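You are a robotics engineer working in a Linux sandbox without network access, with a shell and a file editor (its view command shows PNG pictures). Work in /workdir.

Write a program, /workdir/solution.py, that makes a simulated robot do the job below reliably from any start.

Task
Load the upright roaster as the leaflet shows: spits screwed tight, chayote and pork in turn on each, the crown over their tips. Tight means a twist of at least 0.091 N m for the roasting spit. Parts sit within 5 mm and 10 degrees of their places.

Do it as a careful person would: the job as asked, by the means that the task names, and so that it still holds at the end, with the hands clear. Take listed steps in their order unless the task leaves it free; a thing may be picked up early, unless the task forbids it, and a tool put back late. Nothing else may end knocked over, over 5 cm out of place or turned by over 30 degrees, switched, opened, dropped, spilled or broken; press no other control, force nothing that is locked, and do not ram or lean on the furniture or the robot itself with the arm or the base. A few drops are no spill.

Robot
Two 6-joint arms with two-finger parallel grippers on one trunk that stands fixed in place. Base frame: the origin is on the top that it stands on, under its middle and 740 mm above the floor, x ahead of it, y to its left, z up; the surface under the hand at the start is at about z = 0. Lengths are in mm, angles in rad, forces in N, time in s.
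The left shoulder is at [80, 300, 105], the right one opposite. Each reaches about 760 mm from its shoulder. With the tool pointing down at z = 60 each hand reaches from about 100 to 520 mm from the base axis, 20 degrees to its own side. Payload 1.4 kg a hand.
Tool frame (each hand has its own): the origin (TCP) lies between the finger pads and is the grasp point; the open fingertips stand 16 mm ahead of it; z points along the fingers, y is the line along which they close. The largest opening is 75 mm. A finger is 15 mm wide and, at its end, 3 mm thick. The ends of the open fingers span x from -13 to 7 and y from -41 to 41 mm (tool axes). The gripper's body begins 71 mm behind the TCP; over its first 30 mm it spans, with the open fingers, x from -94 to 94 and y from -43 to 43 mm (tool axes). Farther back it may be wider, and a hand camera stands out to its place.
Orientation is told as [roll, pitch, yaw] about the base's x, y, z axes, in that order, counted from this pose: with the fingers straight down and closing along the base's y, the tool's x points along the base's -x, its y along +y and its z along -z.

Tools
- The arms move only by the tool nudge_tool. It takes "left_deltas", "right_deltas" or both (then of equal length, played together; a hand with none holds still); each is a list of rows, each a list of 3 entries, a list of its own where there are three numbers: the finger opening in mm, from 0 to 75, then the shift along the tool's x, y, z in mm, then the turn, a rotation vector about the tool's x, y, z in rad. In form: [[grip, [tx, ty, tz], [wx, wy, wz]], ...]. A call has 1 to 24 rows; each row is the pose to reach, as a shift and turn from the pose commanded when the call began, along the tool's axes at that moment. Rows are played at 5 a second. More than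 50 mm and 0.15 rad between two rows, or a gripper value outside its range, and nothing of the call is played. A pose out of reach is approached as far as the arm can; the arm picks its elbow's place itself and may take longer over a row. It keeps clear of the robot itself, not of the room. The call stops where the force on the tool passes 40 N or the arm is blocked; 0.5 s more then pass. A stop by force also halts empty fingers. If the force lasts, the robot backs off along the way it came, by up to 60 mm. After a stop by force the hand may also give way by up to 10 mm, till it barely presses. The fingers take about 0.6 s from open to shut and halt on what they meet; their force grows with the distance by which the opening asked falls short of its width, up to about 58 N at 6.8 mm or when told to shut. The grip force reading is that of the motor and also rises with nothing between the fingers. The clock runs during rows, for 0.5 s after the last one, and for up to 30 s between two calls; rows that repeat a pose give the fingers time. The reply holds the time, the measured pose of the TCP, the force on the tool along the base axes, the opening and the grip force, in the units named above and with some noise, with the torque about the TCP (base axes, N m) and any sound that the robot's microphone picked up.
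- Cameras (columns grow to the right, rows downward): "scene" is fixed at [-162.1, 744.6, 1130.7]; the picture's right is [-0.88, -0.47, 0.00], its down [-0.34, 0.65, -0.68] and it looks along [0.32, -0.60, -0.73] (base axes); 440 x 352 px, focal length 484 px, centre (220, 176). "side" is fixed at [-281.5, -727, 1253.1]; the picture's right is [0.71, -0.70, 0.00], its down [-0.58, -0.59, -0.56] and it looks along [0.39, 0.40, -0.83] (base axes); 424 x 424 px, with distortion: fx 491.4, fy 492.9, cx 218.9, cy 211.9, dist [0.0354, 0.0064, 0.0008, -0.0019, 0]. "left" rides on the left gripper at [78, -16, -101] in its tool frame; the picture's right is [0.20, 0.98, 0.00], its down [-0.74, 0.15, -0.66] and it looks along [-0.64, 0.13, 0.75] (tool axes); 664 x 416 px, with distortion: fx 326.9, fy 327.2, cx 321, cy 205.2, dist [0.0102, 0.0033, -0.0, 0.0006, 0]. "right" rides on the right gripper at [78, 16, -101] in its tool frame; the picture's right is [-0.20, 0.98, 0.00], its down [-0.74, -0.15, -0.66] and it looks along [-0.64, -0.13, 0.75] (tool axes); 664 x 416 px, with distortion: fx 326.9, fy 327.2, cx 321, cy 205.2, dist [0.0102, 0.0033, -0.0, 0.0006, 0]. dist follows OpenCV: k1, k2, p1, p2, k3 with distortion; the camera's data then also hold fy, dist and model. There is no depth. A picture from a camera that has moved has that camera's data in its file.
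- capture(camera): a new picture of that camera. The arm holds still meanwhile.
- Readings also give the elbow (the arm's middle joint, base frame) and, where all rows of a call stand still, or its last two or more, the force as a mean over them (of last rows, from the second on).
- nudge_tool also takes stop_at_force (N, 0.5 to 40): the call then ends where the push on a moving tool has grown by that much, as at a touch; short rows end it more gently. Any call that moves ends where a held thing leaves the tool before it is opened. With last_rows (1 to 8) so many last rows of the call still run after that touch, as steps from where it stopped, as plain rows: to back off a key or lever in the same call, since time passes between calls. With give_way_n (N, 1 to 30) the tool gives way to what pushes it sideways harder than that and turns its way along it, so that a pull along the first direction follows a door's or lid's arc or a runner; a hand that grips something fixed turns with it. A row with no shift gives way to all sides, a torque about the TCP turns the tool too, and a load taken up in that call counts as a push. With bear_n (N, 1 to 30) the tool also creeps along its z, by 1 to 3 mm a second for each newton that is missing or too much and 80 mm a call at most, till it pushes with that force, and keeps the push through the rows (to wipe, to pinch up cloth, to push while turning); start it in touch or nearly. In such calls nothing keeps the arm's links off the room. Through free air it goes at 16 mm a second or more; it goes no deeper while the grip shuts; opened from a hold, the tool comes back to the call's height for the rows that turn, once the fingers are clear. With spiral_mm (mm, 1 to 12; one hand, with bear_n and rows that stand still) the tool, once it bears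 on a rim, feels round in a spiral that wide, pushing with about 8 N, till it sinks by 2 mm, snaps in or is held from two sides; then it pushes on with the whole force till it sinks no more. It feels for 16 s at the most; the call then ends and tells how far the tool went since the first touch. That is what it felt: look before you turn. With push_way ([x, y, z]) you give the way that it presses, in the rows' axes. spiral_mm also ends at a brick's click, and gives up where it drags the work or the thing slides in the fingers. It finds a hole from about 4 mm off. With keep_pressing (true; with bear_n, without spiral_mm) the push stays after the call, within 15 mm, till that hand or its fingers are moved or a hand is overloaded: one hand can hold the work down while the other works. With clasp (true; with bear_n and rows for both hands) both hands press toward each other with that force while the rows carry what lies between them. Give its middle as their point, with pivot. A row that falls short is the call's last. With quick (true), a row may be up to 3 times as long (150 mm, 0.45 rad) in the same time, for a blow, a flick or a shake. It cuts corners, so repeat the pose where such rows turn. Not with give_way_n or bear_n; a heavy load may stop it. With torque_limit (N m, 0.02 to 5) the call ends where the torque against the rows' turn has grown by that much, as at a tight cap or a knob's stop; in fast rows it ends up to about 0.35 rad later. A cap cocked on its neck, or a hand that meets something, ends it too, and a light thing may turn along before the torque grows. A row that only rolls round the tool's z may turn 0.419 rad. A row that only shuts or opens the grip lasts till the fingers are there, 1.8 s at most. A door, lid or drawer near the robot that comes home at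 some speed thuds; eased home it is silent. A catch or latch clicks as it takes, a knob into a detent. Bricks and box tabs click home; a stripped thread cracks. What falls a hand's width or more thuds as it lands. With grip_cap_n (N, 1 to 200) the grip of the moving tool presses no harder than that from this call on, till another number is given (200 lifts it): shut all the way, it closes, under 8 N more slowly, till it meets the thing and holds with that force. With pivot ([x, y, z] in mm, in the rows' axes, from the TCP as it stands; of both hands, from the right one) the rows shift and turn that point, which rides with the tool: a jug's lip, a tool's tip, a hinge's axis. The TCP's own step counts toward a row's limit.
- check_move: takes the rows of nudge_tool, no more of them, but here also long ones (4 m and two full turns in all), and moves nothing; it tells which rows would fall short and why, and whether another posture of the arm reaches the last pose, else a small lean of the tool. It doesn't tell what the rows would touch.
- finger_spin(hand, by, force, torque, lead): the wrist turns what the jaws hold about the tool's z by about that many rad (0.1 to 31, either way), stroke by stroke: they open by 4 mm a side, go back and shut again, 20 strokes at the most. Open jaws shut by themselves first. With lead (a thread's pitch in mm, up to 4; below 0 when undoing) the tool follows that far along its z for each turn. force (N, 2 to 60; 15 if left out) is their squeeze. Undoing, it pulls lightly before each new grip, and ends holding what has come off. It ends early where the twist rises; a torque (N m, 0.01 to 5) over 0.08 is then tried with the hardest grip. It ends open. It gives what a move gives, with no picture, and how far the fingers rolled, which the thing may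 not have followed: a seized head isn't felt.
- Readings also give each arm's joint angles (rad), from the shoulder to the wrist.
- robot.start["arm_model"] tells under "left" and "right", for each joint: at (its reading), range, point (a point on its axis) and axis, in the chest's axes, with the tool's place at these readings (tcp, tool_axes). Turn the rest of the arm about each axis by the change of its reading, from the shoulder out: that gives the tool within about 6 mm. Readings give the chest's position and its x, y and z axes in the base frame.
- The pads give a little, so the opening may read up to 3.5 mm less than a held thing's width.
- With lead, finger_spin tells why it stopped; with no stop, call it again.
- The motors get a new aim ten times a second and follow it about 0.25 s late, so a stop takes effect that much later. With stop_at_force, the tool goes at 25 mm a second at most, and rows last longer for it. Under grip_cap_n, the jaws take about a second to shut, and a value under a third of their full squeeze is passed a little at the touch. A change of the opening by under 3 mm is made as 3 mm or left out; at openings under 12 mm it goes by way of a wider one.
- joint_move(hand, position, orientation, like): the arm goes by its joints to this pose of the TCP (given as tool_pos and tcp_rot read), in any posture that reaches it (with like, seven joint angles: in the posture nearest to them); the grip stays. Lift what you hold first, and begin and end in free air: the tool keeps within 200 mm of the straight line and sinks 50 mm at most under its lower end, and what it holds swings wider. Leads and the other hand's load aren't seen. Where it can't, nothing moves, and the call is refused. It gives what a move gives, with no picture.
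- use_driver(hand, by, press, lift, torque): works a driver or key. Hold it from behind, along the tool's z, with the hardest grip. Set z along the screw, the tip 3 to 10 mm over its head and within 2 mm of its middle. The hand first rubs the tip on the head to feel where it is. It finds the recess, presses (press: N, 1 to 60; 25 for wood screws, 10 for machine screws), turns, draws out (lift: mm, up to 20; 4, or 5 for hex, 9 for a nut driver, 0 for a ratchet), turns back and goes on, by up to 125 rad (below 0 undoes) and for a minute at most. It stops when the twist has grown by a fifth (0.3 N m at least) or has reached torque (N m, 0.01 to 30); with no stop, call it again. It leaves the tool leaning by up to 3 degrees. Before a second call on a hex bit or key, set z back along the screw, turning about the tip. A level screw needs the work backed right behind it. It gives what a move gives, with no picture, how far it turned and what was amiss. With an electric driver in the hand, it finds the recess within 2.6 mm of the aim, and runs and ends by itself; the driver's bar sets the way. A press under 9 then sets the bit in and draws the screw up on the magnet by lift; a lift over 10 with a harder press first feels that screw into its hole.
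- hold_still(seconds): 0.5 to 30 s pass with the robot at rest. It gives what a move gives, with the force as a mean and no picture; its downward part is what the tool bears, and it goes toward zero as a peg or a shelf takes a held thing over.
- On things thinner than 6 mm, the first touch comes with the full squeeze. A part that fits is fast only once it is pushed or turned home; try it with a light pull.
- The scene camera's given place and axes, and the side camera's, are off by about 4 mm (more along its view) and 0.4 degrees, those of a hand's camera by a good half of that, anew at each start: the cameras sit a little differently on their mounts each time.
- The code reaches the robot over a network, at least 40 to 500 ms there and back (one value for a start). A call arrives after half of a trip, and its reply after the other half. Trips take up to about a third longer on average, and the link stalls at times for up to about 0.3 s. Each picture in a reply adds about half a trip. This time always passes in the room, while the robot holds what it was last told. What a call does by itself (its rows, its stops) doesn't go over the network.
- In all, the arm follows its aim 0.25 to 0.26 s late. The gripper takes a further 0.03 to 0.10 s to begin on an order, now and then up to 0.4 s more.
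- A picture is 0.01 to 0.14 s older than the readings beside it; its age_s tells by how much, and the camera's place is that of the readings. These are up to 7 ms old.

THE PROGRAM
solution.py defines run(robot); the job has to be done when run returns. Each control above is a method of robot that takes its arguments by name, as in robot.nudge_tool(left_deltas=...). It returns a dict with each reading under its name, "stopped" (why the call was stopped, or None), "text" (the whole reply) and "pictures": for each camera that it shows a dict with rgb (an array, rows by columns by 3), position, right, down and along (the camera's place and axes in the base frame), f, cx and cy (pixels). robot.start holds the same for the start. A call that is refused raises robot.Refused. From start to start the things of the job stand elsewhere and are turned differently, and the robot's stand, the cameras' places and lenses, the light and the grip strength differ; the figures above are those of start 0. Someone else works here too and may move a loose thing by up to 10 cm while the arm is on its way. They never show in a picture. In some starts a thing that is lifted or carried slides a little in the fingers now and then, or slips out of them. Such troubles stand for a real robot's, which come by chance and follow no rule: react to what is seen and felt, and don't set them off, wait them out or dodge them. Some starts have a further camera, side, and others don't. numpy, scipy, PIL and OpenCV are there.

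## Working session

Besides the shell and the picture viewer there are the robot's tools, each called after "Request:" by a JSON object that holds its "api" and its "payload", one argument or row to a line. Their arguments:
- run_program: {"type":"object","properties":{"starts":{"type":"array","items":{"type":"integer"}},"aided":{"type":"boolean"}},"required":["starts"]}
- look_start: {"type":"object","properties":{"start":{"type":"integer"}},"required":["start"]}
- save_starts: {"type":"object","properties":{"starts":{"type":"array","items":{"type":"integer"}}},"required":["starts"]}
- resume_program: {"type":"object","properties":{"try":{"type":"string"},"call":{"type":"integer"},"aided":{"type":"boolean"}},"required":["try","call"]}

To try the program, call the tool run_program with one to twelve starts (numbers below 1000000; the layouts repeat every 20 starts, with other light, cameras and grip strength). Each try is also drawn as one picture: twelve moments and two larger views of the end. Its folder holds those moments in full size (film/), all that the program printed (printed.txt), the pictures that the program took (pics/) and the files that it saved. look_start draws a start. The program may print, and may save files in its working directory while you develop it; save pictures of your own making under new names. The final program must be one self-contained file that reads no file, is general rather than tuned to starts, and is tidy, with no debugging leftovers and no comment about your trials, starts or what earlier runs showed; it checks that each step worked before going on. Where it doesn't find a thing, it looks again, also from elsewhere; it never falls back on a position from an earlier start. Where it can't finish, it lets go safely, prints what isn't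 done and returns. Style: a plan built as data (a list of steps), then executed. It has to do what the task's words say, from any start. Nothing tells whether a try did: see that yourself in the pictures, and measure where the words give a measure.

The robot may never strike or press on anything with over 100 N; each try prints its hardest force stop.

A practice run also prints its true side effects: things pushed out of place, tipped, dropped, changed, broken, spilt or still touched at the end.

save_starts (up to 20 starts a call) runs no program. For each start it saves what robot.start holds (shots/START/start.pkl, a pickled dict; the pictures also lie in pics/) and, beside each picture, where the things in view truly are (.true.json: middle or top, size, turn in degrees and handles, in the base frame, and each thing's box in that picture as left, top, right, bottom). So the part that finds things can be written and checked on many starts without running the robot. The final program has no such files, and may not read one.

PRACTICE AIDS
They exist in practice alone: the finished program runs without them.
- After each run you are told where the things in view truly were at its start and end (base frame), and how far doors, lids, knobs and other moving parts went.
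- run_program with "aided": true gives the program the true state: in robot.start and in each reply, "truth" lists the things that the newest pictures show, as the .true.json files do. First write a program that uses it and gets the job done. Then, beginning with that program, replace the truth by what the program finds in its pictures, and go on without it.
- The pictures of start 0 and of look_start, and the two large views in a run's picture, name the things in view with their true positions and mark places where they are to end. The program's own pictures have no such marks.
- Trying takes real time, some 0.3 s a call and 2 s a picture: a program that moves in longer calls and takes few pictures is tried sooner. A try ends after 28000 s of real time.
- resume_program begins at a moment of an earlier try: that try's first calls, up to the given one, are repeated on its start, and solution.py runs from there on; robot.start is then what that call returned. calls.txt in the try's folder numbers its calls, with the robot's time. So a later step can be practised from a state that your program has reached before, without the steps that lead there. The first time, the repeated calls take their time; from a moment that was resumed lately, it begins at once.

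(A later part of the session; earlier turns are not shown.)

```bash
cd /workdir && cat build.py && cat harness.py && cat src/g_job.py
```

```text
import glob,sys
src=''.join(open(f).read() for f in sorted(glob.glob('/workdir/src/*.py'))).rstrip()+'\n'
open('/workdir/lib.py','w').write(src)
if 'final' in sys.argv: open('/workdir/solution.py','w').write(src)
"""dev harness: logging, checkpoints, fit pictures"""
import sys,pickle,time,traceback,os,glob,functools,json,warnings
warnings.filterwarnings('ignore',category=DeprecationWarning)
import lib
from lib import *
from ds import drawn,crop
np.set_printoptions(precision=1,suppress=True,linewidth=200)
S=dict(n=0,t=0.0,depth=0,truth=[],k=0,log=None)
def log(*a): print('%6.1f'%S['t'],' '*S['depth']+' '.join(str(x) for x in a),file=S['log'],flush=True)
def cfg():
    try: return json.load(open('/workdir/cfg.json'))
    except Exception: return {}
class Proxy:
    def __init__(s,r): s.r=r; s.start=r.start; s.Refused=r.Refused
    def __getattr__(s,n):
        def f(**k):
            try: o=getattr(s.r,n)(**k)
            except s.Refused as e: log('#REFUSED',n,e); raise
            S['n']+=1; S['t']=o.get('time',S['t'])
            if o.get('truth'): S['truth']=o['truth']
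            if n=='check_move' and 'every row' not in o['text']:
                S['cm']=S.get('cm',0)+1
                if S['cm']<4 or S['cm']%100==0: log('#%d check'%S['n'],S['cm'],len(list(k.values())[0]),o['text'][:260])
            elif n!='check_move': S['cm']=0
            h=k.get('hand') or ('left' if 'left_deltas' in k else 'right' if 'right_deltas' in k else None)
            if h and h+'_tool_pos' in o:
                rows=k.get(h+'_deltas'); opt={a:b for a,b in k.items() if 'deltas' not in a and a not in('position','orientation','like','hand')}
                extra={a:b for a,b in o.items() if not any(w in a for w in ('mean force','allow a turn','stopped','text','pictures','truth','time','_tool_pos','tcp_rot','wrist_force','ft_torque','finger_','joint angles','elbow','chest'))}
                log('#%d'%S['n'],n[:5],h[0],len(rows) if rows else '',opt or '','p',np.array(o[h+'_tool_pos']),'F',np.array(o[h+'_wrist_force']),'Tz %.2f'%o[h+'_ft_torque'][2],'gap',o[h+'_finger_gap'],o[h+'_finger_force'],(o['stopped'] or '')[:150],extra or '')
            return o
        return f
def tname(t): return getattr(t,'name',type(t).__name__)
def desc(t):
    if isinstance(t,Thing): return '%s@%s tilt%.0f yaw%.0f'%(tname(t)[:5],t.pos,t.tilt/DEG,bearing(t.axes[:,0 if t.tilt<.8 else 2])/DEG)
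    if isinstance(t,Arm): return t.name
    if isinstance(t,type): return t.__name__
    if isinstance(t,(list,tuple)): return '['+','.join(desc(x) for x in t[:3])+']'
    if isinstance(t,dict): return '{'+','.join(desc(x) for x in t)+'}'
    if isinstance(t,np.ndarray): return str(t) if t.size<=3 else 'arr'
    if isinstance(t,View): return 'view%d'%getattr(t,'n',0)
    if isinstance(t,float): return '%.2f'%t
    return str(t)[:40]
def traced(cls,name):
    f=getattr(cls,name)
    @functools.wraps(f)
    def g(self,*a,**k):
        log('>',name,*[desc(x) for x in a]); S['depth']+=1; c=time.process_time()
        try: r=f(self,*a,**k)
        except Trouble as e: S['depth']-=1; log('<',name,'TROUBLE',e); raise
        except Exception: S['depth']-=1; log('<',name,'BUG',traceback.format_exc()[-700:]); print('BUG in',name); raise
        S['depth']-=1; c=time.process_time()-c
        if r is not None or c>3: log('<',name,desc(r),'cpu%.1f'%c)
        return r
    setattr(cls,name,g)
def near_truth(t):
    key=tname(t).split()[0].replace('roaster','foot'); c=t.at(56*Z) if isinstance(t,Spit) else t.at(15*Z) if isinstance(t,Crown) else t.at(11*Z) if isinstance(t,Roaster) else t.pos
    L=[x for x in S['truth'] if key in x['name']]
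    if not L: return ''
    x=min(L,key=lambda x:norm(np.array(x['centre'])-c)); d=c-x['centre']
    return 'vs truth %s tilt%d yaw%d'%(d,x['tilt'],x['yaw']) if norm(d)<60 else ''
def slim(v):
    d={k:x for k,x in vars(v).items() if k in('pos','axes','focal','centre','dist','gain','tool','q','gap','n')}
    d['free']=cv2.imencode('.png',v.free)[1]; d['png']=cv2.imencode('.png',v.raw)[1]; return d
def fat(d):
    v=View.__new__(View); vars(v).update(d); v.free=cv2.imdecode(d['free'],0); v.raw=cv2.imdecode(d['png'],1); return v
def install():
    for cls in (Scout,Handler,Job):
        for name,f in list(vars(cls).items()):
            if callable(f) and not name.startswith('_') and name not in cfg().get('quiet',[])+['by_distance','look','use','park','pick_costs','fit_costs','heights','over_place','look_over','pinch_offers','beds','spots','hold_offers','admitted','look_from','hold_costs','move_on'][:] : traced(cls,name)
    for name in ('lower','settle'): traced(Arm,name)
    play0=Arm.play
    def play2(self,postures,**k):
        q0=self.q; r=play0(self,postures,**k)
        e=self.nominal.pose(self.q)[0]-self.nominal.pose(self.aim)[0]
        if norm(e)>5: log('  OFF',self.name,e,'dq',(self.q-self.aim)/DEG,'q',self.q/DEG,'slack %.2f'%self.chain.slack(self.aim[None])[0])
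        if cfg().get('lag'):
            with np.printoptions(precision=2): log('  lag',(self.q-postures[-1])/DEG,'moved',(self.q-q0)/DEG,'sag',self.sag/DEG)
        return r
    Arm.play=play2
    look=Arm.look
    def look2(self):
        v=look(self); v.n=S['n']; return v
    Arm.look=look2
    fit0=lib.fit
    def fit2(thing,views,ways,*a,**k):
        r=fit0(thing,views,ways,*a,**k)
        if len(views)==1 and sys._getframe(1).f_code.co_name!='refit':
            S['k']+=1; v=views[0]; os.makedirs('fits',exist_ok=True); nm='fits/%03d_%03d_%s'%(v.n,S['k'],tname(thing)[:5])
            log('fit',nm,desc(r),'moved',r.pos-thing.pos,'turn',rotvec(r.axes@thing.axes.T)/DEG,'share %.2f'%r.share,near_truth(r))
            pickle.dump((thing,slim(v),ways,a,k,r,S['truth']),open(nm+'.pkl','wb'))
        return r
    lib.fit=fit2
    cal0=lib.calibrate
    def cal2(arm,sightings,foot,first):
        r=cal0(arm,sightings,foot,first); log('calibrated',arm.name,len(sightings),'misfit %.2f'%r[1],desc(r[0]),near_truth(r[0]),'offsets',(arm.nominal.at-arm.chain.at)/DEG); return r
    lib.calibrate=cal2
    st0=lib.take_stock
    def st2(views,*a):
        r=st0(views,*a)
        for t in r: log('stock',desc(t),'share %.2f'%t.share,near_truth(t))
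        if cfg().get('stock'): pickle.dump(([slim(v) for v in views],a,r,S['truth']),open('stock_%04d.pkl'%S['n'],'wb'))
        return r
    lib.take_stock=st2
def checkpoint(job,i):
    rb,job.link.robot=job.link.robot,None
    for a in job.arms: a.lens.shed()
    pickle.dump((i,job,S['truth']),open('ck_%04d.pkl'%S['n'],'wb')); job.link.robot=rb
def run(robot):
    S['log']=open('log.txt','a'); install(); rb=Proxy(robot); C=cfg()
    try:
        if robot.start['time']<0.01: job,first=Job(rb),0; S['truth']=robot.start.get('truth',[])
        else:
            d,n=C['resume']; first,job,S['truth']=pickle.load(open(f'/workdir/runs/{d}/ck_{n:04d}.pkl','rb')); S['n']=n
            job.link.robot=rb; job.link.reading.update({k:v for k,v in robot.start.items() if k!='pictures'})
        if C.get('tries'): lib.TRIES=C['tries']
        if C.get('script'):
            import importlib; return importlib.import_module(C['script']).main(job,log,S)
        for i,(title,step,args) in list(enumerate(PLAN))[first:C.get('last',99)+1]:
            log('=== step',i,title,'call',S['n']); checkpoint(job,i)
            if not carry_out(job,title,getattr(Job,step.__name__),args):
                print('FAILED at',i,title); break
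        else: checkpoint(job,i+1)
        import resource; print('end t=%.0f cpu=%.0f mem=%d'%(S['t'],time.process_time(),resource.getrusage(0).ru_maxrss/1000))
    except Exception:
        traceback.print_exc(file=S['log']); S['log'].flush(); print(traceback.format_exc()[-600:])
# ---------------------------------------------------------------- taking bearings
COUNTS = {Spit: 3, Chayote: 6, Pork: 6, Crown: 1}


class Scout:
    """Finds the roaster, calibrates the arms on it and keeps track of what lies where."""

    def __init__(self, robot):
        self.link = Link(robot)
        self.arms = [Arm(self.link, name) for name in HANDS]
        self.room = Room(self.arms)
        self.worker, self.counts, self.seed = None, dict(COUNTS), itertools.count()

    def park(self, arm):
        if np.abs(arm.q - arm.parked).max() > 0.1:
            self.room.travel(arm, arm.parked)

    def use(self, arm):
        """Give one arm the table to itself."""
        self.park(self.room.other(arm))
        self.worker = arm
        return arm

    def by_distance(self, place):
        return sorted(self.arms, key=lambda arm: abs(apart(place, arm.chain.base) - 250))

    def look(self, arm):
        return arm.look().without(np.concatenate([self.room.posts, arm.body(hand=False), self.room.other(arm).body()]))

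    def look_from(self, arm, postures):
        """A picture from each of the postures that there is a clear way to."""
        views = []
        for q in tour(postures, arm.q):
            with contextlib.suppress(NoWay):
                self.room.travel(arm, q)
                views.append(self.look(arm))
        return views

    def peek(self, arm, p, axes, points):
        """A picture of some points from a pose, or from as near to it as shows them all from above."""
        steps = [0, 15, 35, 60], [0, -20, 20, -45], [0, -22, 22], [0, -8, 8, -16, 16, -28, 28], [0, -30, 30, -60, 60]
        rise, back, aside, swing, turn = (a.reshape(-1, 1) for a in np.meshgrid(*steps))
        level = np.array([np.cross(Z, axes[:, 1]), axes[:, 1] * [1, 1, 0]])
        q, slack = arm.chain.solve(p + rise * Z + np.hstack([back, aside]) @ level, rot(turn * DEG * Z) @ axes @ rot(swing * DEG * Y))
        effort = norm(np.hstack([rise / 2, back, aside, 2 * swing, turn]))[slack > 0.01]
        q = q[slack > 0.01]
        if not len(q):
            raise NoWay(f"the {arm.name} hand doesn't reach there")
        shown = np.minimum(in_sight(self.room, arm, q, points, 11), 1).mean(1) ** 3
        cramp = np.maximum([9, 30] - self.room.gaps(arm, q, max(arm.gap, arm.opening), arm.load, (), BOARD_Z), 0) @ [1 / 3, 1 / 25]
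        for _ in range(6):
            with contextlib.suppress(NoWay):
                self.room.travel(arm, q[np.argmin(effort / 250 + cramp + arm.reluctance(q) / 25 - shown)])
                return self.look(arm)
        raise NoWay(f"the {arm.name} hand gets no view")

    def spot_foot(self):
        """The foot's middle, from the fixed camera or, where that doesn't show it, from a hand's."""
        for arm in self.arms:
            self.park(arm)
        centre = find_foot(View(self.link.picture("scene")))
        for swing, arm in itertools.product((-40, -15, -60), self.arms):
            if centre is None:
                axes = tool_axes(arm.side * swing * DEG, 12 * DEG)
                place = at_height(arm.chain.base + 230 * heading(arm.side * swing * DEG), 170)
                self.room.travel(self.use(arm), arm.chain.solve(place, axes)[0])
                centre = find_foot(self.look(arm))
        if centre is None:
            raise Trouble("the roaster's foot is nowhere to be seen")
        return at_height(centre, 0)

    def follow_roaster(self):
        """Measure the roaster afresh, wherever it now stands."""
        roaster, fits = self.room.roaster, []
        views = self.look_over(roaster.pos, FOOT_R + 50)
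        for centre in [roaster.pos] + [centre for view in views if (centre := find_foot(view)) is not None]:
            rough = refit(roaster.moved(at_height(centre, 0), roaster.axes), views, freedoms((6, 6, 0)))
            turns = rot(np.outer(np.arange(-60, 60, 3) * DEG, Z)) @ roaster.axes
            best = np.argmax(scan(rough, np.tile(rough.pos, (len(turns), 1)), turns, views))
            fits += [refit(rough.moved(rough.pos, axes), views, freedoms((3, 3, 0), (0, 0, 3))) for axes in (turns[best], roaster.axes)]
        found = max(fits, key=lambda thing: thing.share)
        if found.share > roaster.LEAST + 0.1:
            roaster.adopt(found)

    def calibrate(self, arm, first):
        """Look at the foot from unlike postures, and fit the arm's errors to the pictures."""
        foot = self.room.roaster
        pool = viewpoints(self.room, self.use(arm), foot.pos + 15 * Z, (230, 440), lowest=100, seed=next(self.seed))
        pool = pool[(in_sight(self.room, arm, pool, foot.pos + circle(RIM_Z * Z, 70, n=8)) > 0).all(1)]
        if len(pool) < 10:
            raise Trouble(f"the {arm.name} hand can't get a view of the foot")
        views = self.look_from(arm, spread_out(pool, 10))
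        seen = [(view, centre) for view in views if (centre := find_foot(view)) is not None]
        if len(seen) < 4:
            raise Trouble("the foot is not where it was")
        arm.gain = np.median([table_gain(view, centre) for view, centre in seen], 0)
        for view in views:
            view.gain = arm.gain
            view.shed()
        sightings, yaw = [], None
        for view, centre in seen:
            sighting = sight_foot(view, centre, yaw)
            if sighting and sighting["studs"] >= 2:
                sightings.append((view, sighting))
                yaw = bearing(sighting["axes"][:, 0])
        if len(sightings) < 4:
            raise Trouble("the foot's studs don't show")
        self.room.roaster, misfit = calibrate(arm, sightings, foot, first)
        if misfit > 1.5:
            raise Trouble(f"the {arm.name} hand's pictures of the foot don't agree")
        for view in views:
            arm.place(view)
            view.shed()
        return views

    def survey(self, arm):
        """Photograph this arm's half of the table."""
        foot = self.room.roaster.pos
        cells = grid([90, foot[1] - 525], [580, foot[1] + 526], BOARD_Z, 25).reshape(-1, 3)
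        behind = (cells[:, 0] > foot[0] + 150) & (np.abs(cells[:, 1] - foot[1]) < 170)
        cells = cells[(cells[:, 1] * arm.side > -30) & (apart(cells, foot) > 90) & (apart(cells, arm.chain.base) > 75) & ~behind]
        return self.look_from(arm, covering(self.room, self.use(arm), cells, 13, next(self.seed)))

    def take_bearings(self):
        """Find the roaster, calibrate both arms on it, and map the table."""
        self.room.ground, self.room.things, views = None, [], []
        for arm in self.arms:
            arm.rest()
        self.room.roaster = Roaster(self.spot_foot())
        for i, arm in enumerate(self.by_distance(self.room.roaster.pos)):
            views += self.calibrate(arm, i == 0)
            views += self.survey(arm)
        roaster = self.room.roaster
        reaches = np.min([apart(roaster.at(roaster.STUDS), arm.chain.base) for arm in self.arms], 0)
        roaster.axes = roaster.axes @ rot(np.argmax(reaches) * 120 * DEG * Z)
        self.room.ground = Ground(roaster, views)
        self.restock(views, roaster.pos, 620)

    def restock(self, views, place, radius):
        """Replace what is known of the things round a place by what new pictures show."""
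        room = self.room
        stacks = room.roaster.balls()[len(Roaster.BALLS):]
< truncated lines 273-485 >
...lying spit, and bring the fingertips down beside its rod; to the ground, where that is near."""
        self.site = spit.middle
        p, axes = spit.pinches(pinch)
        self.examine(arm, spit, p + 40 * Z, axes)
        p, axes = spit.pinches(pinch)
        arm.opening = PINCH_OPENING
        self.room.go(arm, p + 30 * Z, axes)
        arm.settle(p + 30 * Z, axes, PINCH)
        high = arm.lower(p, axes, 8.0, 5.0)
        if high is not None:
            if high > 12:
                raise Trouble("the fingers met something above the spit")
            arm.line(arm.pose()[0] + 0.5 * Z)

    def beds(self, spit, arm):
        """A spit lying at free level places, those first that suit an arm best."""
        ground = self.room.ground
        nuts = grid([190, ground.middle - 450], [420, ground.middle + 450], 0, 25).reshape(-1, 3)
        pos, axes = ground.laid_spits(np.repeat(nuts, 12, 0), np.tile(np.arange(12) * 30 * DEG, len(nuts)))
        points = pos[:, None] + np.arange(-10, 131, 20)[:, None] * axes[:, None, :, 2]
        effort = ((apart(points[:, [1, 5]], arm.chain.base) - 300) ** 2).sum(1)
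        effort[(np.abs(np.sign(ground.off_boards(points)).sum(1)) < 8) | (apart(points, ground.foot.pos).min(1) < FOOT_R + 30)] = np.inf
        clutter = self.room.clutter([spit])
        beds = (spit.moved(pos[i], axes[i]) for i in np.argsort(effort) if np.isfinite(effort[i]) and between(balls(points[i], 26), clutter) > 0)
        return itertools.islice(beds, 60)

    def stand_up(self, spits, onward):
        """Stand one of some lying spits on its nut or, failing that, lay it where this can be done. Tells whether there was a way."""
        for _, arm, spit, pinch in sorted(self.pinch_offers(spits, True) + self.pinch_offers(spits, False), key=cost_of)[::2]:
            if self.best_spot(arm, spit, spit.seen_from(*spit.pinches(pinch)), onward)[0] < DEAR:
                self.reach_rod(arm, spit, pinch)
                self.grasp(arm, spit)
                arm.lift(40)
                self.put_aside(arm, onward)
                return True
        return False


# ---------------------------------------------------------------- loading the roaster
NUT_HOVER = 13.0
NUT_SEARCH = (0, 0), (-1.7, 0), (1.7, 0), (-0.8, 1.5), (-0.8, -1.5), (0.8, 1.5), (0.8, -1.5), (-3.2, 0), (3.2, 0)


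class Job(Handler):
    """The steps of the job."""

    def heights(self, goal):
        """How far above its place a part hovers, and from how far above it may be let go."""
        if isinstance(goal, Spit):
            return STUD_H + NUT_HOVER, 0.0
        return FLOOR_Z + SPIT_L + 10 - goal.pos[2] - goal.BOTTOM, max(85 - goal.pos[2], 4)

    def fit_costs(self, arm, goal, held=None):
        """For each grip and turn, how awkward it is to put a part in its place."""
        return self.room.costs(arm, *goal.holds(held), self.heights(goal), goal.WIDTH + 12)

    def fetch(self, kind, k):
        """Get a part into a hand that can put it in its place; first of all one that has strayed into the dish."""
        roaster = self.room.roaster
        onward = {arm: self.fit_costs(arm, roaster.place(kind, k)).min(1, keepdims=True) for arm in self.arms}
        onward = dict(sorted([item for item in onward.items() if np.isfinite(item[1].min())], key=lambda item: item[1].min()))
        if not onward:
            raise Trouble(f"no hand reaches the {kind.name}'s place")
        for _ in range(8):
            for arm in self.arms:
                if arm.held is not None:
                    self.unload(arm)
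            things = self.loose(kind)
            things = [thing for thing in things if apart(thing.middle, roaster.pos) < FOOT_R] or things
            upright = [thing for thing in things if thing.upright]
            cost, arm, thing, later = (self.hold_offers(upright, onward) or [(np.inf, None, None, None)])[0]
            try:
                if self.bring_closer(upright, onward, cost):
                    continue
                if thing is not None:
                    self.take_hold(arm, thing, later)
                    arm.lift(25)
                    return arm
                if not self.stand_up([thing for thing in things if thing not in upright], onward):
                    raise Trouble(f"no hand can fetch a {kind.name}")
            except NoWay:
                self.worker.shunned.append(self.worker.q)
        raise Trouble(f"no {kind.name} could be brought within reach")

    def over_place(self, arm, k, turn, rise=0.0):
        """The tool pose that has the held part at a height above its place."""
        p, axes = (a[0, turn] for a in self.room.roaster.place(type(arm.held), k).holds(arm.held))
        return p + rise * Z, axes

    def line_up(self, arm, k, turn, hover, play=None):
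        """Measure the held part and the roaster in one picture."""
        roaster = self.room.roaster
        tops = roaster.at(roaster.STUDS) + (STUD_H if isinstance(arm.held, Spit) else SPIT_L) * Z
        points = np.concatenate([circle(top - drop * Z, 4, n=4) for top in (tops if k == MIDDLE else [tops[k]]) for drop in (0, 10)])
        view = self.peek(arm, *self.over_place(arm, k, turn, hover), points)
        self.site = roaster.pos
        held = self.sight_held(arm, view, play)
        self.sight(roaster, view.without(held.balls() + [0, 0, 0, 2]), ((3, 3, 0), (0, 0, 1.5)))

    def best_turn(self, arm, k):
        return cheapest(self.fit_costs(arm, self.room.roaster.place(type(arm.held), k), arm.held))[1]

    def gauge_nut(self, arm, k, turn):
        """Touch the stud's top with the underside of the nut, to tell how far down that is held. Tells whether it touched."""
        self.line_up(arm, k, turn, STUD_H + NUT_HOVER, ((1.5, 0.5, 6), (1, 2, 0)))
        p, axes = self.over_place(arm, k, turn, STUD_H)
        p = p + 8.5 * axes[:, 1] * np.sign((arm.pose()[0] - p) @ axes[:, 1])
        arm.settle(p + NUT_HOVER * Z, axes, arm.held.pos, 1.5)
        high = arm.lower(p, axes, 10.0, 8.0)
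        if high is not None:
            arm.held.pos = arm.held.at(-high * Z)
        arm.lift(8)
        return high is not None

    def find_stud(self, arm, k, turn):
        """Lower the nut where the stud is seen and then close by, till it sinks onto it. Tells whether it did."""
        self.line_up(arm, k, turn, STUD_H + 6, ((1.5, 0.5, 0), (1, 2, 0)))
        aim, axes = self.over_place(arm, k, turn)
        for shift in NUT_SEARCH:
            p = aim + (axes[:, :2] @ shift) * [1, 1, 0]
            arm.settle(p + (STUD_H + 4) * Z, axes, arm.held.pos, 0.6)
            if (arm.lower(p, axes, 20.0, 1.0) or 0) < 6:
                return True
            arm.lift(4)
        return False

    def set_spit(self, k):
        """Set a spit's nut on its stud."""
        arm = self.fetch(Spit, k)
        turn = self.best_turn(arm, k)
        for _ in range(4):
            if self.gauge_nut(arm, k, turn) and self.find_stud(arm, k, turn):
                return self.mount(arm, k)
        raise Trouble("the nut doesn't go on its stud")

    def mount(self, arm, k):
        """Leave the held part on the roaster."""
        kind, arm.held = type(arm.held), None
        arm.grip(kind.WIDTH + 14)
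        self.room.roaster.stacks[k].append(kind)
        self.counts[kind] -= 1
        self.withdraw(arm)

    def write_off(self, k):
        """Take the last part on a stud for not being there."""
        self.counts[self.room.roaster.stacks[k].pop()] += 1

    def rests_in_place(self, arm, goal):
        """Whether some picture shows a part in its place."""
        p, axes = arm.pose()
        for back, rise in ((0, 0), (25, 15), (-15, 35)):
            view = self.peek(arm, p + back * axes[:, 0] * [1, 1, 0] + rise * Z, axes, circle(goal.at(goal.TOP * Z), 15, n=8))
            found = fit(goal, [view], freedoms(*goal.PLAY_IN_PLACE))
            if found.share > goal.LEAST and norm(found.pos - goal.pos) < 9 and found.has_its_colour(view):
                return True
        return False

    def withdraw(self, arm):
        """Draw the open fingers up over the tips."""
        arm.lift(FLOOR_Z + SPIT_L + TIP_Z + 10 - arm.pose()[0][2])

    def stroke_room(self, arm, part):
        """For each grip and turn, how many more turns the hand can pass through clockwise, and counter-clockwise."""
        free = np.isfinite(self.room.costs(arm, *part.holds(), (0,), part.OPENING)) & (arm.chain.solve(*part.holds())[1] > 0.035)
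        return [np.cumprod([np.roll(free, way * i, 1) for i in range(1, 19)], 0).sum(0) for way in (1, -1)]

    def wind(self, part, degrees, pace, **options):
        """Turn a spit on its stud clockwise by one of its parts, stroke by stroke. Tells whether a stop on torque ended it."""
        rooms = {arm: self.stroke_room(arm, part) for arm in self.arms}
        offers = self.hold_offers([part], {arm: np.where(ahead >= 2, degrees / 20 / np.clip(ahead + behind, 1, 18), np.inf)
                                           for arm, (ahead, behind) in rooms.items()})
        if not offers:
            raise Trouble(f"no hand has room to turn the {part.name}")
        _, arm, _, later = offers[0]
        choice = self.take_hold(arm, part, later)
        held, arm.held = part.seen_from(*(a[choice] for a in part.holds())), None
        now, low, high = 0, -10 * rooms[arm][0][choice], 10 * rooms[arm][1][choice]

        def sweep(first, last, step, **options):
            angles = np.linspace(first, last, 2 + int(abs(last - first) / step))[1:]
            turns = part.axes @ rot(np.outer(angles * DEG, Z)) @ held.axes.T
            return arm.trace(part.pos - turns @ held.pos, turns, **options)

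        while True:
            stopped = sweep(now, max(low, now - max(degrees, 20)), pace, **options)
            degrees -= now - low
            arm.grip(part.OPENING - 4)
            if stopped or degrees <= 0:
                break
            now = min(high, low + degrees + 10)
            sweep(low, now, STROKE_PACE)
            if abs(arm.grip(0) - part.WIDTH) > 3.5:
                raise Trouble(f"the {part.name} is no longer between the fingers")
        self.withdraw(arm)
        return stopped

    def screw_tight(self, k):
        """Run a spit down its thread by the rod, which then slips in the fingers, and tighten it by the nut."""
        roaster = self.room.roaster
        if not roaster.stacks[k]:
            self.set_spit(k)
        try:
            for degrees in (1300, 720):
                self.wind(Spit(roaster.at(roaster.STUDS[k]) + Z, roaster.axes), degrees, STROKE_PACE)
                if self.wind(Nut(roaster.at(roaster.STUDS[k]), roaster.axes), 80, 1.2, torque_limit=TWIST):
                    return
        except Missing:
            self.write_off(k)
            raise
        raise Trouble("the spit doesn't get tight")

    def thread(self, arm, k):
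        """Bring the held part's hole over the tip, and lead it down as far as the hand has room."""
        kind, turn = type(arm.held), self.best_turn(arm, k)
        hover, _ = self.heights(self.room.roaster.place(kind, k))
        for nudge in (0, 0, 2.5, -2.5):
            self.line_up(arm, k, turn, hover)
            p, axes = self.over_place(arm, k, turn, hover - 24)
            p = p + nudge * unit(axes[:, 0] * [1, 1, 0])
            arm.settle(p + 20 * Z, axes, arm.held.pos)
            before = arm.held.pos
            if arm.lower(p, axes, 20.0, 0.0, 5.0) is None:
                self.sight_held(arm, self.look(arm))
                if norm(arm.held.pos - before) < 4:
                    break
            arm.lift(24)
        else:
            raise Trouble(f"the {kind.name} doesn't go over the tip")
        rises = np.arange(hover - 24, 1.5, -1.0)
        p, axes = self.over_place(arm, k, turn)
        clear = self.room.gaps(arm, arm.posture(p + np.outer(rises, Z), axes, arm.q), kind.WIDTH + 12, NOTHING, (), None)[:, 0] > 4
        arm.line(p + rises[max(np.cumprod(clear).sum() - 1, 0)] * Z, axes, step=5.0, stop_at_force=6)

    def slip_on(self, kind, k):
        """Put a round on a spit, or the crown on all three. One that slips from the fingers right over its place may yet land there."""
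        arm = self.fetch(kind, k)
        try:
            self.thread(arm, k)
        except Slipped:
            if apart(arm.held.carried_by(*arm.pose()).pos, self.room.roaster.place(kind, k).pos) > 25:
                raise
        goal, self.site = self.room.roaster.place(kind, k), self.room.roaster.pos
        self.mount(arm, k)
        if not self.rests_in_place(arm, goal):
            self.write_off(k)
            raise Trouble(f"the {kind.name} isn't in its place")

    def clear_hands(self):
        for arm in self.arms:
            self.park(arm)

    def recover(self):
        """After a failed step: put down what is held, and look afresh at where the hand was at work."""
        arm, site, self.site = self.worker, self.site, None
        if site is None:
            return
        arm.shunned.append(arm.q)
        if arm.loaded:
            self.unload(arm)
        else:
            site = site if arm.held is None else arm.pose()[0]
            arm.held = None
            arm.grip(min(max(arm.gap + 10, arm.opening), OPEN))
            arm.lift(40)
        self.site = None
        if apart(site, self.room.roaster.pos) < FOOT_R:
            self.follow_roaster()
        self.look_round(at_height(site, 0))

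    def move_on(self):
        """Forget the troubles of a step that is done."""
        self.site = None
        for arm in self.arms:
            arm.shunned.clear()


PLAN = [
    ("find the roaster and its parts", Job.take_bearings, ()),
    *[step for k in range(3) for step in ((f"set spit {k + 1} on its stud", Job.set_spit, (k,)),
                                          (f"screw spit {k + 1} tight", Job.screw_tight, (k,)))],
    *[(f"put a {kind.name} on spit {k + 1} (layer {layer + 1})", Job.slip_on, (kind, k))
      for layer, kind in enumerate((Chayote, Pork, Chayote, Pork)) for k in range(3)],
    ("put the crown over the tips", Job.slip_on, (Crown, MIDDLE)),
    ("take the hands clear", Job.clear_hands, ()),
]
TRIES = 8
MISHAPS = Trouble, ArithmeticError, LookupError, ValueError


def carry_out(job, title, step, arguments):
    """Do one step of the plan, with fresh tries after a trouble. Tells whether it worked."""
    for _ in range(TRIES):
        try:
            step(job, *arguments)
            job.move_on()
            return True
        except MISHAPS as trouble:
            print(f"{title}: {trouble}")
        with contextlib.suppress(*MISHAPS):
            job.recover()
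    return False


def run(robot):
    job = Job(robot)
    for i, step in enumerate(PLAN):
        if not carry_out(job, *step):
            with contextlib.suppress(*MISHAPS):
                job.clear_hands()
            print("Not done:", "; ".join(title for title, _, _ in PLAN[i:]))
            return
    print("The roaster is loaded.")
```

Request:
{"api": "run_program", "payload": {
  "starts": [77,78,79,80,82,86,91,96],
  "aided": true
}}

```text
start 77: the program ran to its end; ended at 1955 s after 1208 calls; force stops 0; side effects: none; picture: runs/051_start77/film.png
truly, at the start (base frame, mm): roaster foot middle [389.0, -105.0, 11.0], turned 8.0 degrees; chayote round middle [277.0, 327.0, 19.0], turned -133.0 degrees; pork round middle [155.0, -426.0, 9.0], turned -17.0 degrees; chayote round middle [180.0, 49.0, 14.0], turned -126.0 degrees; pork round middle [324.0, -310.0, 19.0], turned -90.0 degrees; chayote round middle [174.0, 151.0, 9.0], turned -68.0 degrees; pork round middle [144.0, -252.0, 9.0], turned -75.0 degrees; chayote round middle [151.0, 256.0, 9.0], turned -41.0 degrees; pork round middle [427.0, -344.0, 19.0], turned -154.0 degrees; chayote round middle [312.0, 141.0, 19.0], turned 52.0 degrees; pork round middle [175.0, -359.0, 9.0], turned -112.0 degrees; chayote round middle [312.0, 219.0, 19.0], turned 15.0 degrees; pork round middle [519.0, -408.0, 19.0], turned 81.0 degrees; roaster crown middle [427.0, -514.0, 25.0], turned -108.0 degrees; roasting spit middle [371.0, 268.0, 20.0], turned 124.0 degrees; roasting spit middle [501.0, 225.0, 18.0], turned -10.0 degrees
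truly, at the end (base frame, mm): roaster foot middle [389.0, -105.0, 11.0], turned 9.0 degrees; chayote round middle [381.0, -52.0, 72.0], turned -110.0 degrees; pork round middle [348.0, -138.0, 55.0], turned 158.0 degrees; chayote round middle [438.0, -125.0, 39.0], turned 95.0 degrees; pork round middle [436.0, -125.0, 55.0], turned -141.0 degrees; chayote round middle [382.0, -53.0, 39.0], turned -60.0 degrees; pork round middle [382.0, -54.0, 89.0], turned 97.0 degrees; chayote round middle [349.0, -137.0, 72.0], turned -79.0 degrees; pork round middle [381.0, -55.0, 55.0], turned -115.0 degrees; chayote round middle [349.0, -138.0, 39.0], turned 15.0 degrees; pork round middle [350.0, -138.0, 89.0], turned 2.0 degrees; chayote round middle [438.0, -124.0, 72.0], turned -12.0 degrees; pork round middle [439.0, -124.0, 89.0], turned 135.0 degrees; roaster crown middle [402.0, -111.0, 113.0], turned -111.0 degrees; roasting spit middle [438.0, -124.0, 64.0], turned -105.0 degrees; roasting spit middle [349.0, -137.0, 64.0], turned -23.0 degrees
end t=1955 cpu=145 mem=320

start 78: the program ran to its end; ended at 1726 s after 1160 calls; force stops 0; side effects: none; picture: runs/051_start78/film.png
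truly, at the start (base frame, mm): roaster foot middle [344.0, -145.0, 11.0], turned -90.0 degrees; chayote round middle [303.0, 279.0, 19.0], turned -128.0 degrees; pork round middle [315.0, -422.0, 19.0], turned -161.0 degrees; chayote round middle [268.0, 44.0, 19.0], turned 81.0 degrees; pork round middle [324.0, -360.0, 19.0], turned -90.0 degrees; chayote round middle [239.0, 291.0, 15.0], turned 5.0 degrees; pork round middle [219.0, -353.0, 19.0], turned 96.0 degrees; chayote round middle [260.0, 103.0, 19.0], turned -12.0 degrees; pork round middle [467.0, -512.0, 19.0], turned 168.0 degrees; chayote round middle [179.0, 157.0, 14.0], turned 76.0 degrees; pork round middle [236.0, -581.0, 15.0], turned 163.0 degrees; chayote round middle [154.0, 228.0, 9.0], turned 164.0 degrees; pork round middle [366.0, -555.0, 19.0], turned 79.0 degrees; roaster crown middle [452.0, -410.0, 25.0], turned -90.0 degrees; roasting spit middle [493.0, 253.0, 18.0], turned 50.0 degrees; roasting spit middle [379.0, 214.0, 20.0], turned 39.0 degrees
truly, at the end (base frame, mm): roaster foot middle [345.0, -143.0, 11.0], turned -90.0 degrees; chayote round middle [320.0, -98.0, 72.0], turned 98.0 degrees; pork round middle [397.0, -145.0, 55.0], turned -116.0 degrees; chayote round middle [397.0, -144.0, 39.0], turned 24.0 degrees; pork round middle [319.0, -99.0, 55.0], turned -14.0 degrees; chayote round middle [397.0, -144.0, 72.0], turned -128.0 degrees; pork round middle [318.0, -99.0, 89.0], turned -145.0 degrees; chayote round middle [320.0, -189.0, 39.0], turned -42.0 degrees; pork round middle [320.0, -189.0, 89.0], turned -146.0 degrees; chayote round middle [319.0, -98.0, 39.0], turned 88.0 degrees; pork round middle [321.0, -188.0, 55.0], turned -117.0 degrees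; chayote round middle [320.0, -190.0, 72.0], turned -122.0 degrees; pork round middle [396.0, -144.0, 89.0], turned 139.0 degrees; roaster crown middle [359.0, -144.0, 113.0], turned -90.0 degrees; roasting spit middle [397.0, -143.0, 64.0], turned -109.0 degrees; roasting spit middle [319.0, -188.0, 64.0], turned -2.0 degrees
put a pork round on spit 3 (layer 2): the pork round is not where it was
end t=1726 cpu=160 mem=473

start 79: the program ran to its end; ended at 2281 s after 1241 calls; force stops 0; side effects: none; picture: runs/051_start79/film.png
truly, at the start (base frame, mm): roaster foot middle [363.0, -47.0, 11.0], turned -23.0 degrees; chayote round middle [295.0, 153.0, 19.0], turned -106.0 degrees; pork round middle [181.0, -457.0, 14.0], turned -158.0 degrees; chayote round middle [189.0, 378.0, 15.0], turned 61.0 degrees; pork round middle [324.0, -260.0, 19.0], turned -90.0 degrees; chayote round middle [242.0, 268.0, 19.0], turned 98.0 degrees; pork round middle [211.0, -302.0, 19.0], turned -107.0 degrees; chayote round middle [318.0, 294.0, 19.0], turned -2.0 degrees; pork round middle [324.0, -340.0, 19.0], turned -90.0 degrees; chayote round middle [147.0, 227.0, 9.0], turned 30.0 degrees; pork round middle [169.0, -373.0, 9.0], turned -94.0 degrees; chayote round middle [207.0, 144.0, 19.0], turned -122.0 degrees; pork round middle [331.0, -461.0, 19.0], turned -141.0 degrees; roaster crown middle [449.0, -357.0, 25.0], turned 21.0 degrees; roasting spit middle [430.0, 351.0, 19.0], turned 111.0 degrees; roasting spit middle [415.0, 266.0, 20.0], turned -144.0 degrees
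truly, at the end (base frame, mm): roaster foot middle [363.0, -48.0, 11.0], turned -25.0 degrees; chayote round middle [385.0, 0.0, 39.0], turned 172.0 degrees; pork round middle [384.0, -1.0, 89.0], turned 50.0 degrees; chayote round middle [392.0, -91.0, 72.0], turned 139.0 degrees; pork round middle [391.0, -90.0, 55.0], turned 21.0 degrees; chayote round middle [383.0, 0.0, 72.0], turned -29.0 degrees; pork round middle [310.0, -53.0, 89.0], turned -13.0 degrees; chayote round middle [393.0, -89.0, 39.0], turned -131.0 degrees; pork round middle [311.0, -54.0, 55.0], turned -97.0 degrees; chayote round middle [312.0, -52.0, 72.0], turned -160.0 degrees; pork round middle [392.0, -90.0, 89.0], turned 135.0 degrees; chayote round middle [310.0, -53.0, 39.0], turned -146.0 degrees; pork round middle [386.0, 0.0, 55.0], turned -15.0 degrees; roaster crown middle [350.0, -50.0, 113.0], turned 95.0 degrees; roasting spit middle [393.0, -91.0, 64.0], turned 145.0 degrees; roasting spit middle [385.0, -1.0, 64.0], turned 143.0 degrees
put a pork round on spit 2 (layer 2): the pork round is not where it was
end t=2281 cpu=154 mem=366

start 80: the program ran to its end; ended at 1899 s after 1162 calls; force stops 0; side effects: none; picture: runs/051_start80/film.png
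truly, at the start (base frame, mm): roaster foot middle [337.0, -151.0, 11.0], turned -86.0 degrees; chayote round middle [229.0, 289.0, 16.0], turned 97.0 degrees; pork round middle [230.0, -384.0, 19.0], turned -176.0 degrees; chayote round middle [292.0, 259.0, 19.0], turned -178.0 degrees; pork round middle [348.0, -377.0, 19.0], turned -114.0 degrees; chayote round middle [185.0, 215.0, 15.0], turned 36.0 degrees; pork round middle [296.0, -528.0, 19.0], turned 178.0 degrees; chayote round middle [289.0, 1.0, 19.0], turned -79.0 degrees; pork round middle [324.0, -440.0, 19.0], turned -90.0 degrees; chayote round middle [214.0, -7.0, 16.0], turned -135.0 degrees; pork round middle [174.0, -543.0, 9.0], turned 22.0 degrees; chayote round middle [150.0, 80.0, 9.0], turned 163.0 degrees; pork round middle [355.0, -530.0, 19.0], turned 178.0 degrees; roaster crown middle [474.0, -480.0, 25.0], turned -126.0 degrees; roasting spit middle [357.0, 283.0, 14.0], turned -21.0 degrees; roasting spit middle [495.0, 244.0, 19.0], turned 88.0 degrees
truly, at the end (base frame, mm): roaster foot middle [338.0, -151.0, 11.0], turned -87.0 degrees; chayote round middle [389.0, -148.0, 72.0], turned -60.0 degrees; pork round middle [309.0, -107.0, 89.0], turned 127.0 degrees; chayote round middle [309.0, -108.0, 72.0], turned 51.0 degrees; pork round middle [314.0, -198.0, 55.0], turned -88.0 degrees; chayote round middle [314.0, -198.0, 72.0], turned -31.0 degrees; pork round middle [390.0, -148.0, 89.0], turned -134.0 degrees; chayote round middle [310.0, -108.0, 39.0], turned -138.0 degrees; pork round middle [310.0, -108.0, 55.0], turned -31.0 degrees; chayote round middle [391.0, -148.0, 39.0], turned 156.0 degrees; pork round middle [389.0, -149.0, 55.0], turned 40.0 degrees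; chayote round middle [314.0, -198.0, 39.0], turned 106.0 degrees; pork round middle [314.0, -198.0, 89.0], turned -130.0 degrees; roaster crown middle [350.0, -150.0, 113.0], turned -87.0 degrees; roasting spit middle [390.0, -148.0, 64.0], turned -84.0 degrees; roasting spit middle [315.0, -197.0, 64.0], turned -135.0 degrees
put a chayote round on spit 3 (layer 3): the right hand lost its hold
end t=1898 cpu=158 mem=409

start 82: the program ran to its end; ended at 2713 s after 1628 calls; force stops 0; side effects: none; picture: runs/051_start82/film.png
truly, at the start (base frame, mm): roaster foot middle [387.0, 46.0, 11.0], turned -176.0 degrees; chayote round middle [238.0, 475.0, 19.0], turned -25.0 degrees; pork round middle [199.0, -327.0, 19.0], turned 166.0 degrees; chayote round middle [253.0, 351.0, 19.0], turned 149.0 degrees; pork round middle [324.0, -160.0, 19.0], turned -90.0 degrees; chayote round middle [165.0, 412.0, 9.0], turned 106.0 degrees; pork round middle [158.0, -207.0, 9.0], turned -154.0 degrees; chayote round middle [258.0, 273.0, 19.0], turned 103.0 degrees; pork round middle [393.0, -180.0, 19.0], turned -105.0 degrees; chayote round middle [180.0, 194.0, 9.0], turned 2.0 degrees; pork round middle [291.0, -361.0, 19.0], turned -172.0 degrees; chayote round middle [188.0, 258.0, 15.0], turned 63.0 degrees; pork round middle [355.0, -312.0, 19.0], turned 37.0 degrees; roaster crown middle [509.0, -249.0, 25.0], turned -135.0 degrees; roasting spit middle [340.0, 481.0, 15.0], turned 128.0 degrees; roasting spit middle [371.0, 336.0, 20.0], turned 81.0 degrees
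truly, at the end (base frame, mm): roaster foot middle [387.0, 46.0, 11.0], turned -175.0 degrees; chayote round middle [391.0, -5.0, 39.0], turned -19.0 degrees; pork round middle [339.0, 69.0, 89.0], turned 4.0 degrees; chayote round middle [338.0, 68.0, 39.0], turned 92.0 degrees; pork round middle [393.0, -5.0, 55.0], turned -145.0 degrees; chayote round middle [428.0, 77.0, 72.0], turned 124.0 degrees; pork round middle [431.0, 76.0, 55.0], turned -61.0 degrees; chayote round middle [429.0, 77.0, 39.0], turned -176.0 degrees; pork round middle [392.0, -6.0, 89.0], turned -84.0 degrees; chayote round middle [391.0, -5.0, 72.0], turned 97.0 degrees; pork round middle [429.0, 76.0, 89.0], turned -89.0 degrees; chayote round middle [340.0, 68.0, 72.0], turned -15.0 degrees; pork round middle [341.0, 67.0, 55.0], turned 161.0 degrees; roaster crown middle [388.0, 33.0, 113.0], turned -174.0 degrees; roasting spit middle [392.0, -6.0, 64.0], turned 46.0 degrees; roasting spit middle [429.0, 76.0, 64.0], turned 69.0 degrees
set spit 3 on its stud: the left hand lost its hold
put a chayote round on spit 3 (layer 3): the chayote round is no longer in the left hand
put a chayote round on spit 3 (layer 3): the left hand lost its hold
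put a pork round on spit 2 (layer 4): the pork round doesn't go over the tip
put a pork round on spit 3 (layer 4): the pork round doesn't sit in the hand as it should
put the crown over the tips: the right hand lost its hold
put the crown over the tips: the crown doesn't sit in the hand as it should
end t=2713 cpu=216 mem=335

start 86: the program ran to its end; ended at 1928 s after 1153 calls; force stops 0; side effects: none; picture: runs/051_start86/film.png
truly, at the start (base frame, mm): roaster foot middle [338.0, -52.0, 11.0], turned -97.0 degrees; chayote round middle [200.0, 290.0, 19.0], turned -126.0 degrees; pork round middle [215.0, -201.0, 19.0], turned 14.0 degrees; chayote round middle [294.0, 342.0, 19.0], turned -75.0 degrees; pork round middle [429.0, -414.0, 19.0], turned -152.0 degrees; chayote round middle [167.0, 367.0, 9.0], turned -176.0 degrees; pork round middle [169.0, -469.0, 9.0], turned 144.0 degrees; chayote round middle [258.0, 129.0, 19.0], turned -2.0 degrees; pork round middle [324.0, -340.0, 19.0], turned -90.0 degrees; chayote round middle [230.0, 215.0, 19.0], turned 83.0 degrees; pork round middle [168.0, -369.0, 9.0], turned 74.0 degrees; chayote round middle [161.0, 153.0, 9.0], turned -42.0 degrees; pork round middle [324.0, -420.0, 19.0], turned -90.0 degrees; roaster crown middle [460.0, -287.0, 25.0], turned -92.0 degrees; roasting spit middle [376.0, 231.0, 20.0], turned 90.0 degrees; roasting spit middle [417.0, 298.0, 20.0], turned 92.0 degrees
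truly, at the end (base frame, mm): roaster foot middle [339.0, -53.0, 11.0], turned -97.0 degrees; chayote round middle [319.0, -4.0, 72.0], turned -74.0 degrees; pork round middle [390.0, -59.0, 55.0], turned 111.0 degrees; chayote round middle [308.0, -94.0, 39.0], turned -52.0 degrees; pork round middle [390.0, -60.0, 89.0], turned -84.0 degrees; chayote round middle [308.0, -95.0, 72.0], turned -166.0 degrees; pork round middle [318.0, -6.0, 89.0], turned 153.0 degrees; chayote round middle [318.0, -6.0, 39.0], turned -103.0 degrees; pork round middle [308.0, -93.0, 55.0], turned -66.0 degrees; chayote round middle [390.0, -61.0, 72.0], turned 46.0 degrees; pork round middle [308.0, -96.0, 89.0], turned 81.0 degrees; chayote round middle [389.0, -60.0, 39.0], turned -79.0 degrees; pork round middle [317.0, -6.0, 55.0], turned 53.0 degrees; roaster crown middle [352.0, -55.0, 113.0], turned -97.0 degrees; roasting spit middle [318.0, -5.0, 64.0], turned 44.0 degrees; roasting spit middle [307.0, -94.0, 64.0], turned -24.0 degrees
end t=1928 cpu=148 mem=329

start 91: the program ran to its end; ended at 2661 s after 1862 calls; force stops 0; side effects: none; picture: runs/051_start91/film.png
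truly, at the start (base frame, mm): roaster foot middle [344.0, -45.0, 11.0], turned -90.0 degrees; chayote round middle [165.0, 272.0, 9.0], turned 57.0 degrees; pork round middle [244.0, -203.0, 19.0], turned 176.0 degrees; chayote round middle [254.0, 337.0, 19.0], turned 175.0 degrees; pork round middle [327.0, -278.0, 19.0], turned -78.0 degrees; chayote round middle [233.0, 266.0, 19.0], turned -6.0 degrees; pork round middle [164.0, -231.0, 9.0], turned -33.0 degrees; chayote round middle [320.0, 262.0, 19.0], turned 12.0 degrees; pork round middle [346.0, -350.0, 19.0], turned 120.0 degrees; chayote round middle [178.0, 139.0, 9.0], turned -35.0 degrees; pork round middle [161.0, -323.0, 9.0], turned 45.0 degrees; chayote round middle [252.0, 136.0, 19.0], turned 104.0 degrees; pork round middle [421.0, -446.0, 19.0], turned -48.0 degrees; roaster crown middle [443.0, -285.0, 25.0], turned 92.0 degrees; roasting spit middle [514.0, 330.0, 14.0], turned 160.0 degrees; roasting spit middle [396.0, 273.0, 20.0], turned -165.0 degrees
truly, at the end (base frame, mm): roaster foot middle [345.0, -45.0, 11.0], turned -89.0 degrees; chayote round middle [321.0, -92.0, 73.0], turned 162.0 degrees; pork round middle [321.0, -91.0, 56.0], turned 177.0 degrees; chayote round middle [396.0, -45.0, 73.0], turned 47.0 degrees; pork round middle [319.0, -1.0, 56.0], turned -122.0 degrees; chayote round middle [318.0, -1.0, 73.0], turned -156.0 degrees; pork round middle [109.0, -186.0, 20.0], turned 24.0 degrees; chayote round middle [319.0, -1.0, 39.0], turned 59.0 degrees; pork round middle [399.0, -45.0, 56.0], turned -117.0 degrees; chayote round middle [398.0, -45.0, 39.0], turned -19.0 degrees; pork round middle [320.0, -1.0, 90.0], turned -86.0 degrees; chayote round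 middle [320.0, -90.0, 39.0], turned 75.0 degrees; pork round middle [396.0, -45.0, 90.0], turned 13.0 degrees; roaster crown middle [443.0, -285.0, 25.0], turned 92.0 degrees; roasting spit middle [318.0, 0.0, 64.0], turned -62.0 degrees; roasting spit middle [397.0, -44.0, 64.0], turned 38.0 degrees
put a chayote round on spit 1 (layer 3): the left hand lost its hold
put a chayote round on spit 3 (layer 3): the left hand lost its hold
put a pork round on spit 2 (layer 4): the right hand lost its hold
put a pork round on spit 3 (layer 4): the fingers didn't shut on the pork round
put a pork round on spit 3 (layer 4): no pork round is to be seen
put a pork round on spit 3 (layer 4): no pork round is to be seen
put a pork round on spit 3 (layer 4): no pork round is to be seen
put a pork round on spit 3 (layer 4): the pork round is not where it was
put a pork round on spit 3 (layer 4): the pork round is not where it was
put a pork round on spit 3 (layer 4): no pork round is to be seen
put a pork round on spit 3 (layer 4): no pork round is to be seen
FAILED at 18 put a pork round on spit 3 (layer 4)
end t=2661 cpu=223 mem=300

start 96: the program ran to its end; ended at 1885 s after 1157 calls; force stops 0; side effects: none; picture: runs/051_start96/film.png
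truly, at the start (base frame, mm): roaster foot middle [351.0, -49.0, 11.0], turned -95.0 degrees; chayote round middle [153.0, 303.0, 9.0], turned 84.0 degrees; pork round middle [213.0, -194.0, 19.0], turned -166.0 degrees; chayote round middle [242.0, 350.0, 19.0], turned -11.0 degrees; pork round middle [324.0, -217.0, 19.0], turned -70.0 degrees; chayote round middle [291.0, 252.0, 19.0], turned -143.0 degrees; pork round middle [265.0, -354.0, 19.0], turned -173.0 degrees; chayote round middle [156.0, 376.0, 9.0], turned 173.0 degrees; pork round middle [356.0, -288.0, 19.0], turned 146.0 degrees; chayote round middle [227.0, 128.0, 19.0], turned -144.0 degrees; pork round middle [317.0, -448.0, 19.0], turned -107.0 degrees; chayote round middle [324.0, 170.0, 19.0], turned -90.0 degrees; pork round middle [432.0, -407.0, 19.0], turned -58.0 degrees; roaster crown middle [452.0, -310.0, 25.0], turned -90.0 degrees; roasting spit middle [457.0, 255.0, 20.0], turned 86.0 degrees; roasting spit middle [396.0, 273.0, 20.0], turned 112.0 degrees
truly, at the end (base frame, mm): roaster foot middle [352.0, -51.0, 11.0], turned -95.0 degrees; chayote round middle [322.0, -94.0, 72.0], turned 1.0 degrees; pork round middle [405.0, -55.0, 55.0], turned 114.0 degrees; chayote round middle [404.0, -54.0, 72.0], turned -151.0 degrees; pork round middle [321.0, -94.0, 55.0], turned -73.0 degrees; chayote round middle [321.0, -94.0, 39.0], turned 94.0 degrees; pork round middle [321.0, -94.0, 89.0], turned -134.0 degrees; chayote round middle [330.0, -4.0, 72.0], turned 170.0 degrees; pork round middle [329.0, -5.0, 55.0], turned 142.0 degrees; chayote round middle [404.0, -56.0, 39.0], turned -176.0 degrees; pork round middle [404.0, -57.0, 89.0], turned 41.0 degrees; chayote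 round middle [329.0, -3.0, 39.0], turned -157.0 degrees; pork round middle [330.0, -5.0, 89.0], turned 15.0 degrees; roaster crown middle [365.0, -52.0, 113.0], turned -94.0 degrees; roasting spit middle [404.0, -55.0, 64.0], turned -84.0 degrees; roasting spit middle [330.0, -4.0, 64.0], turned 46.0 degrees
end t=1884 cpu=144 mem=370
```

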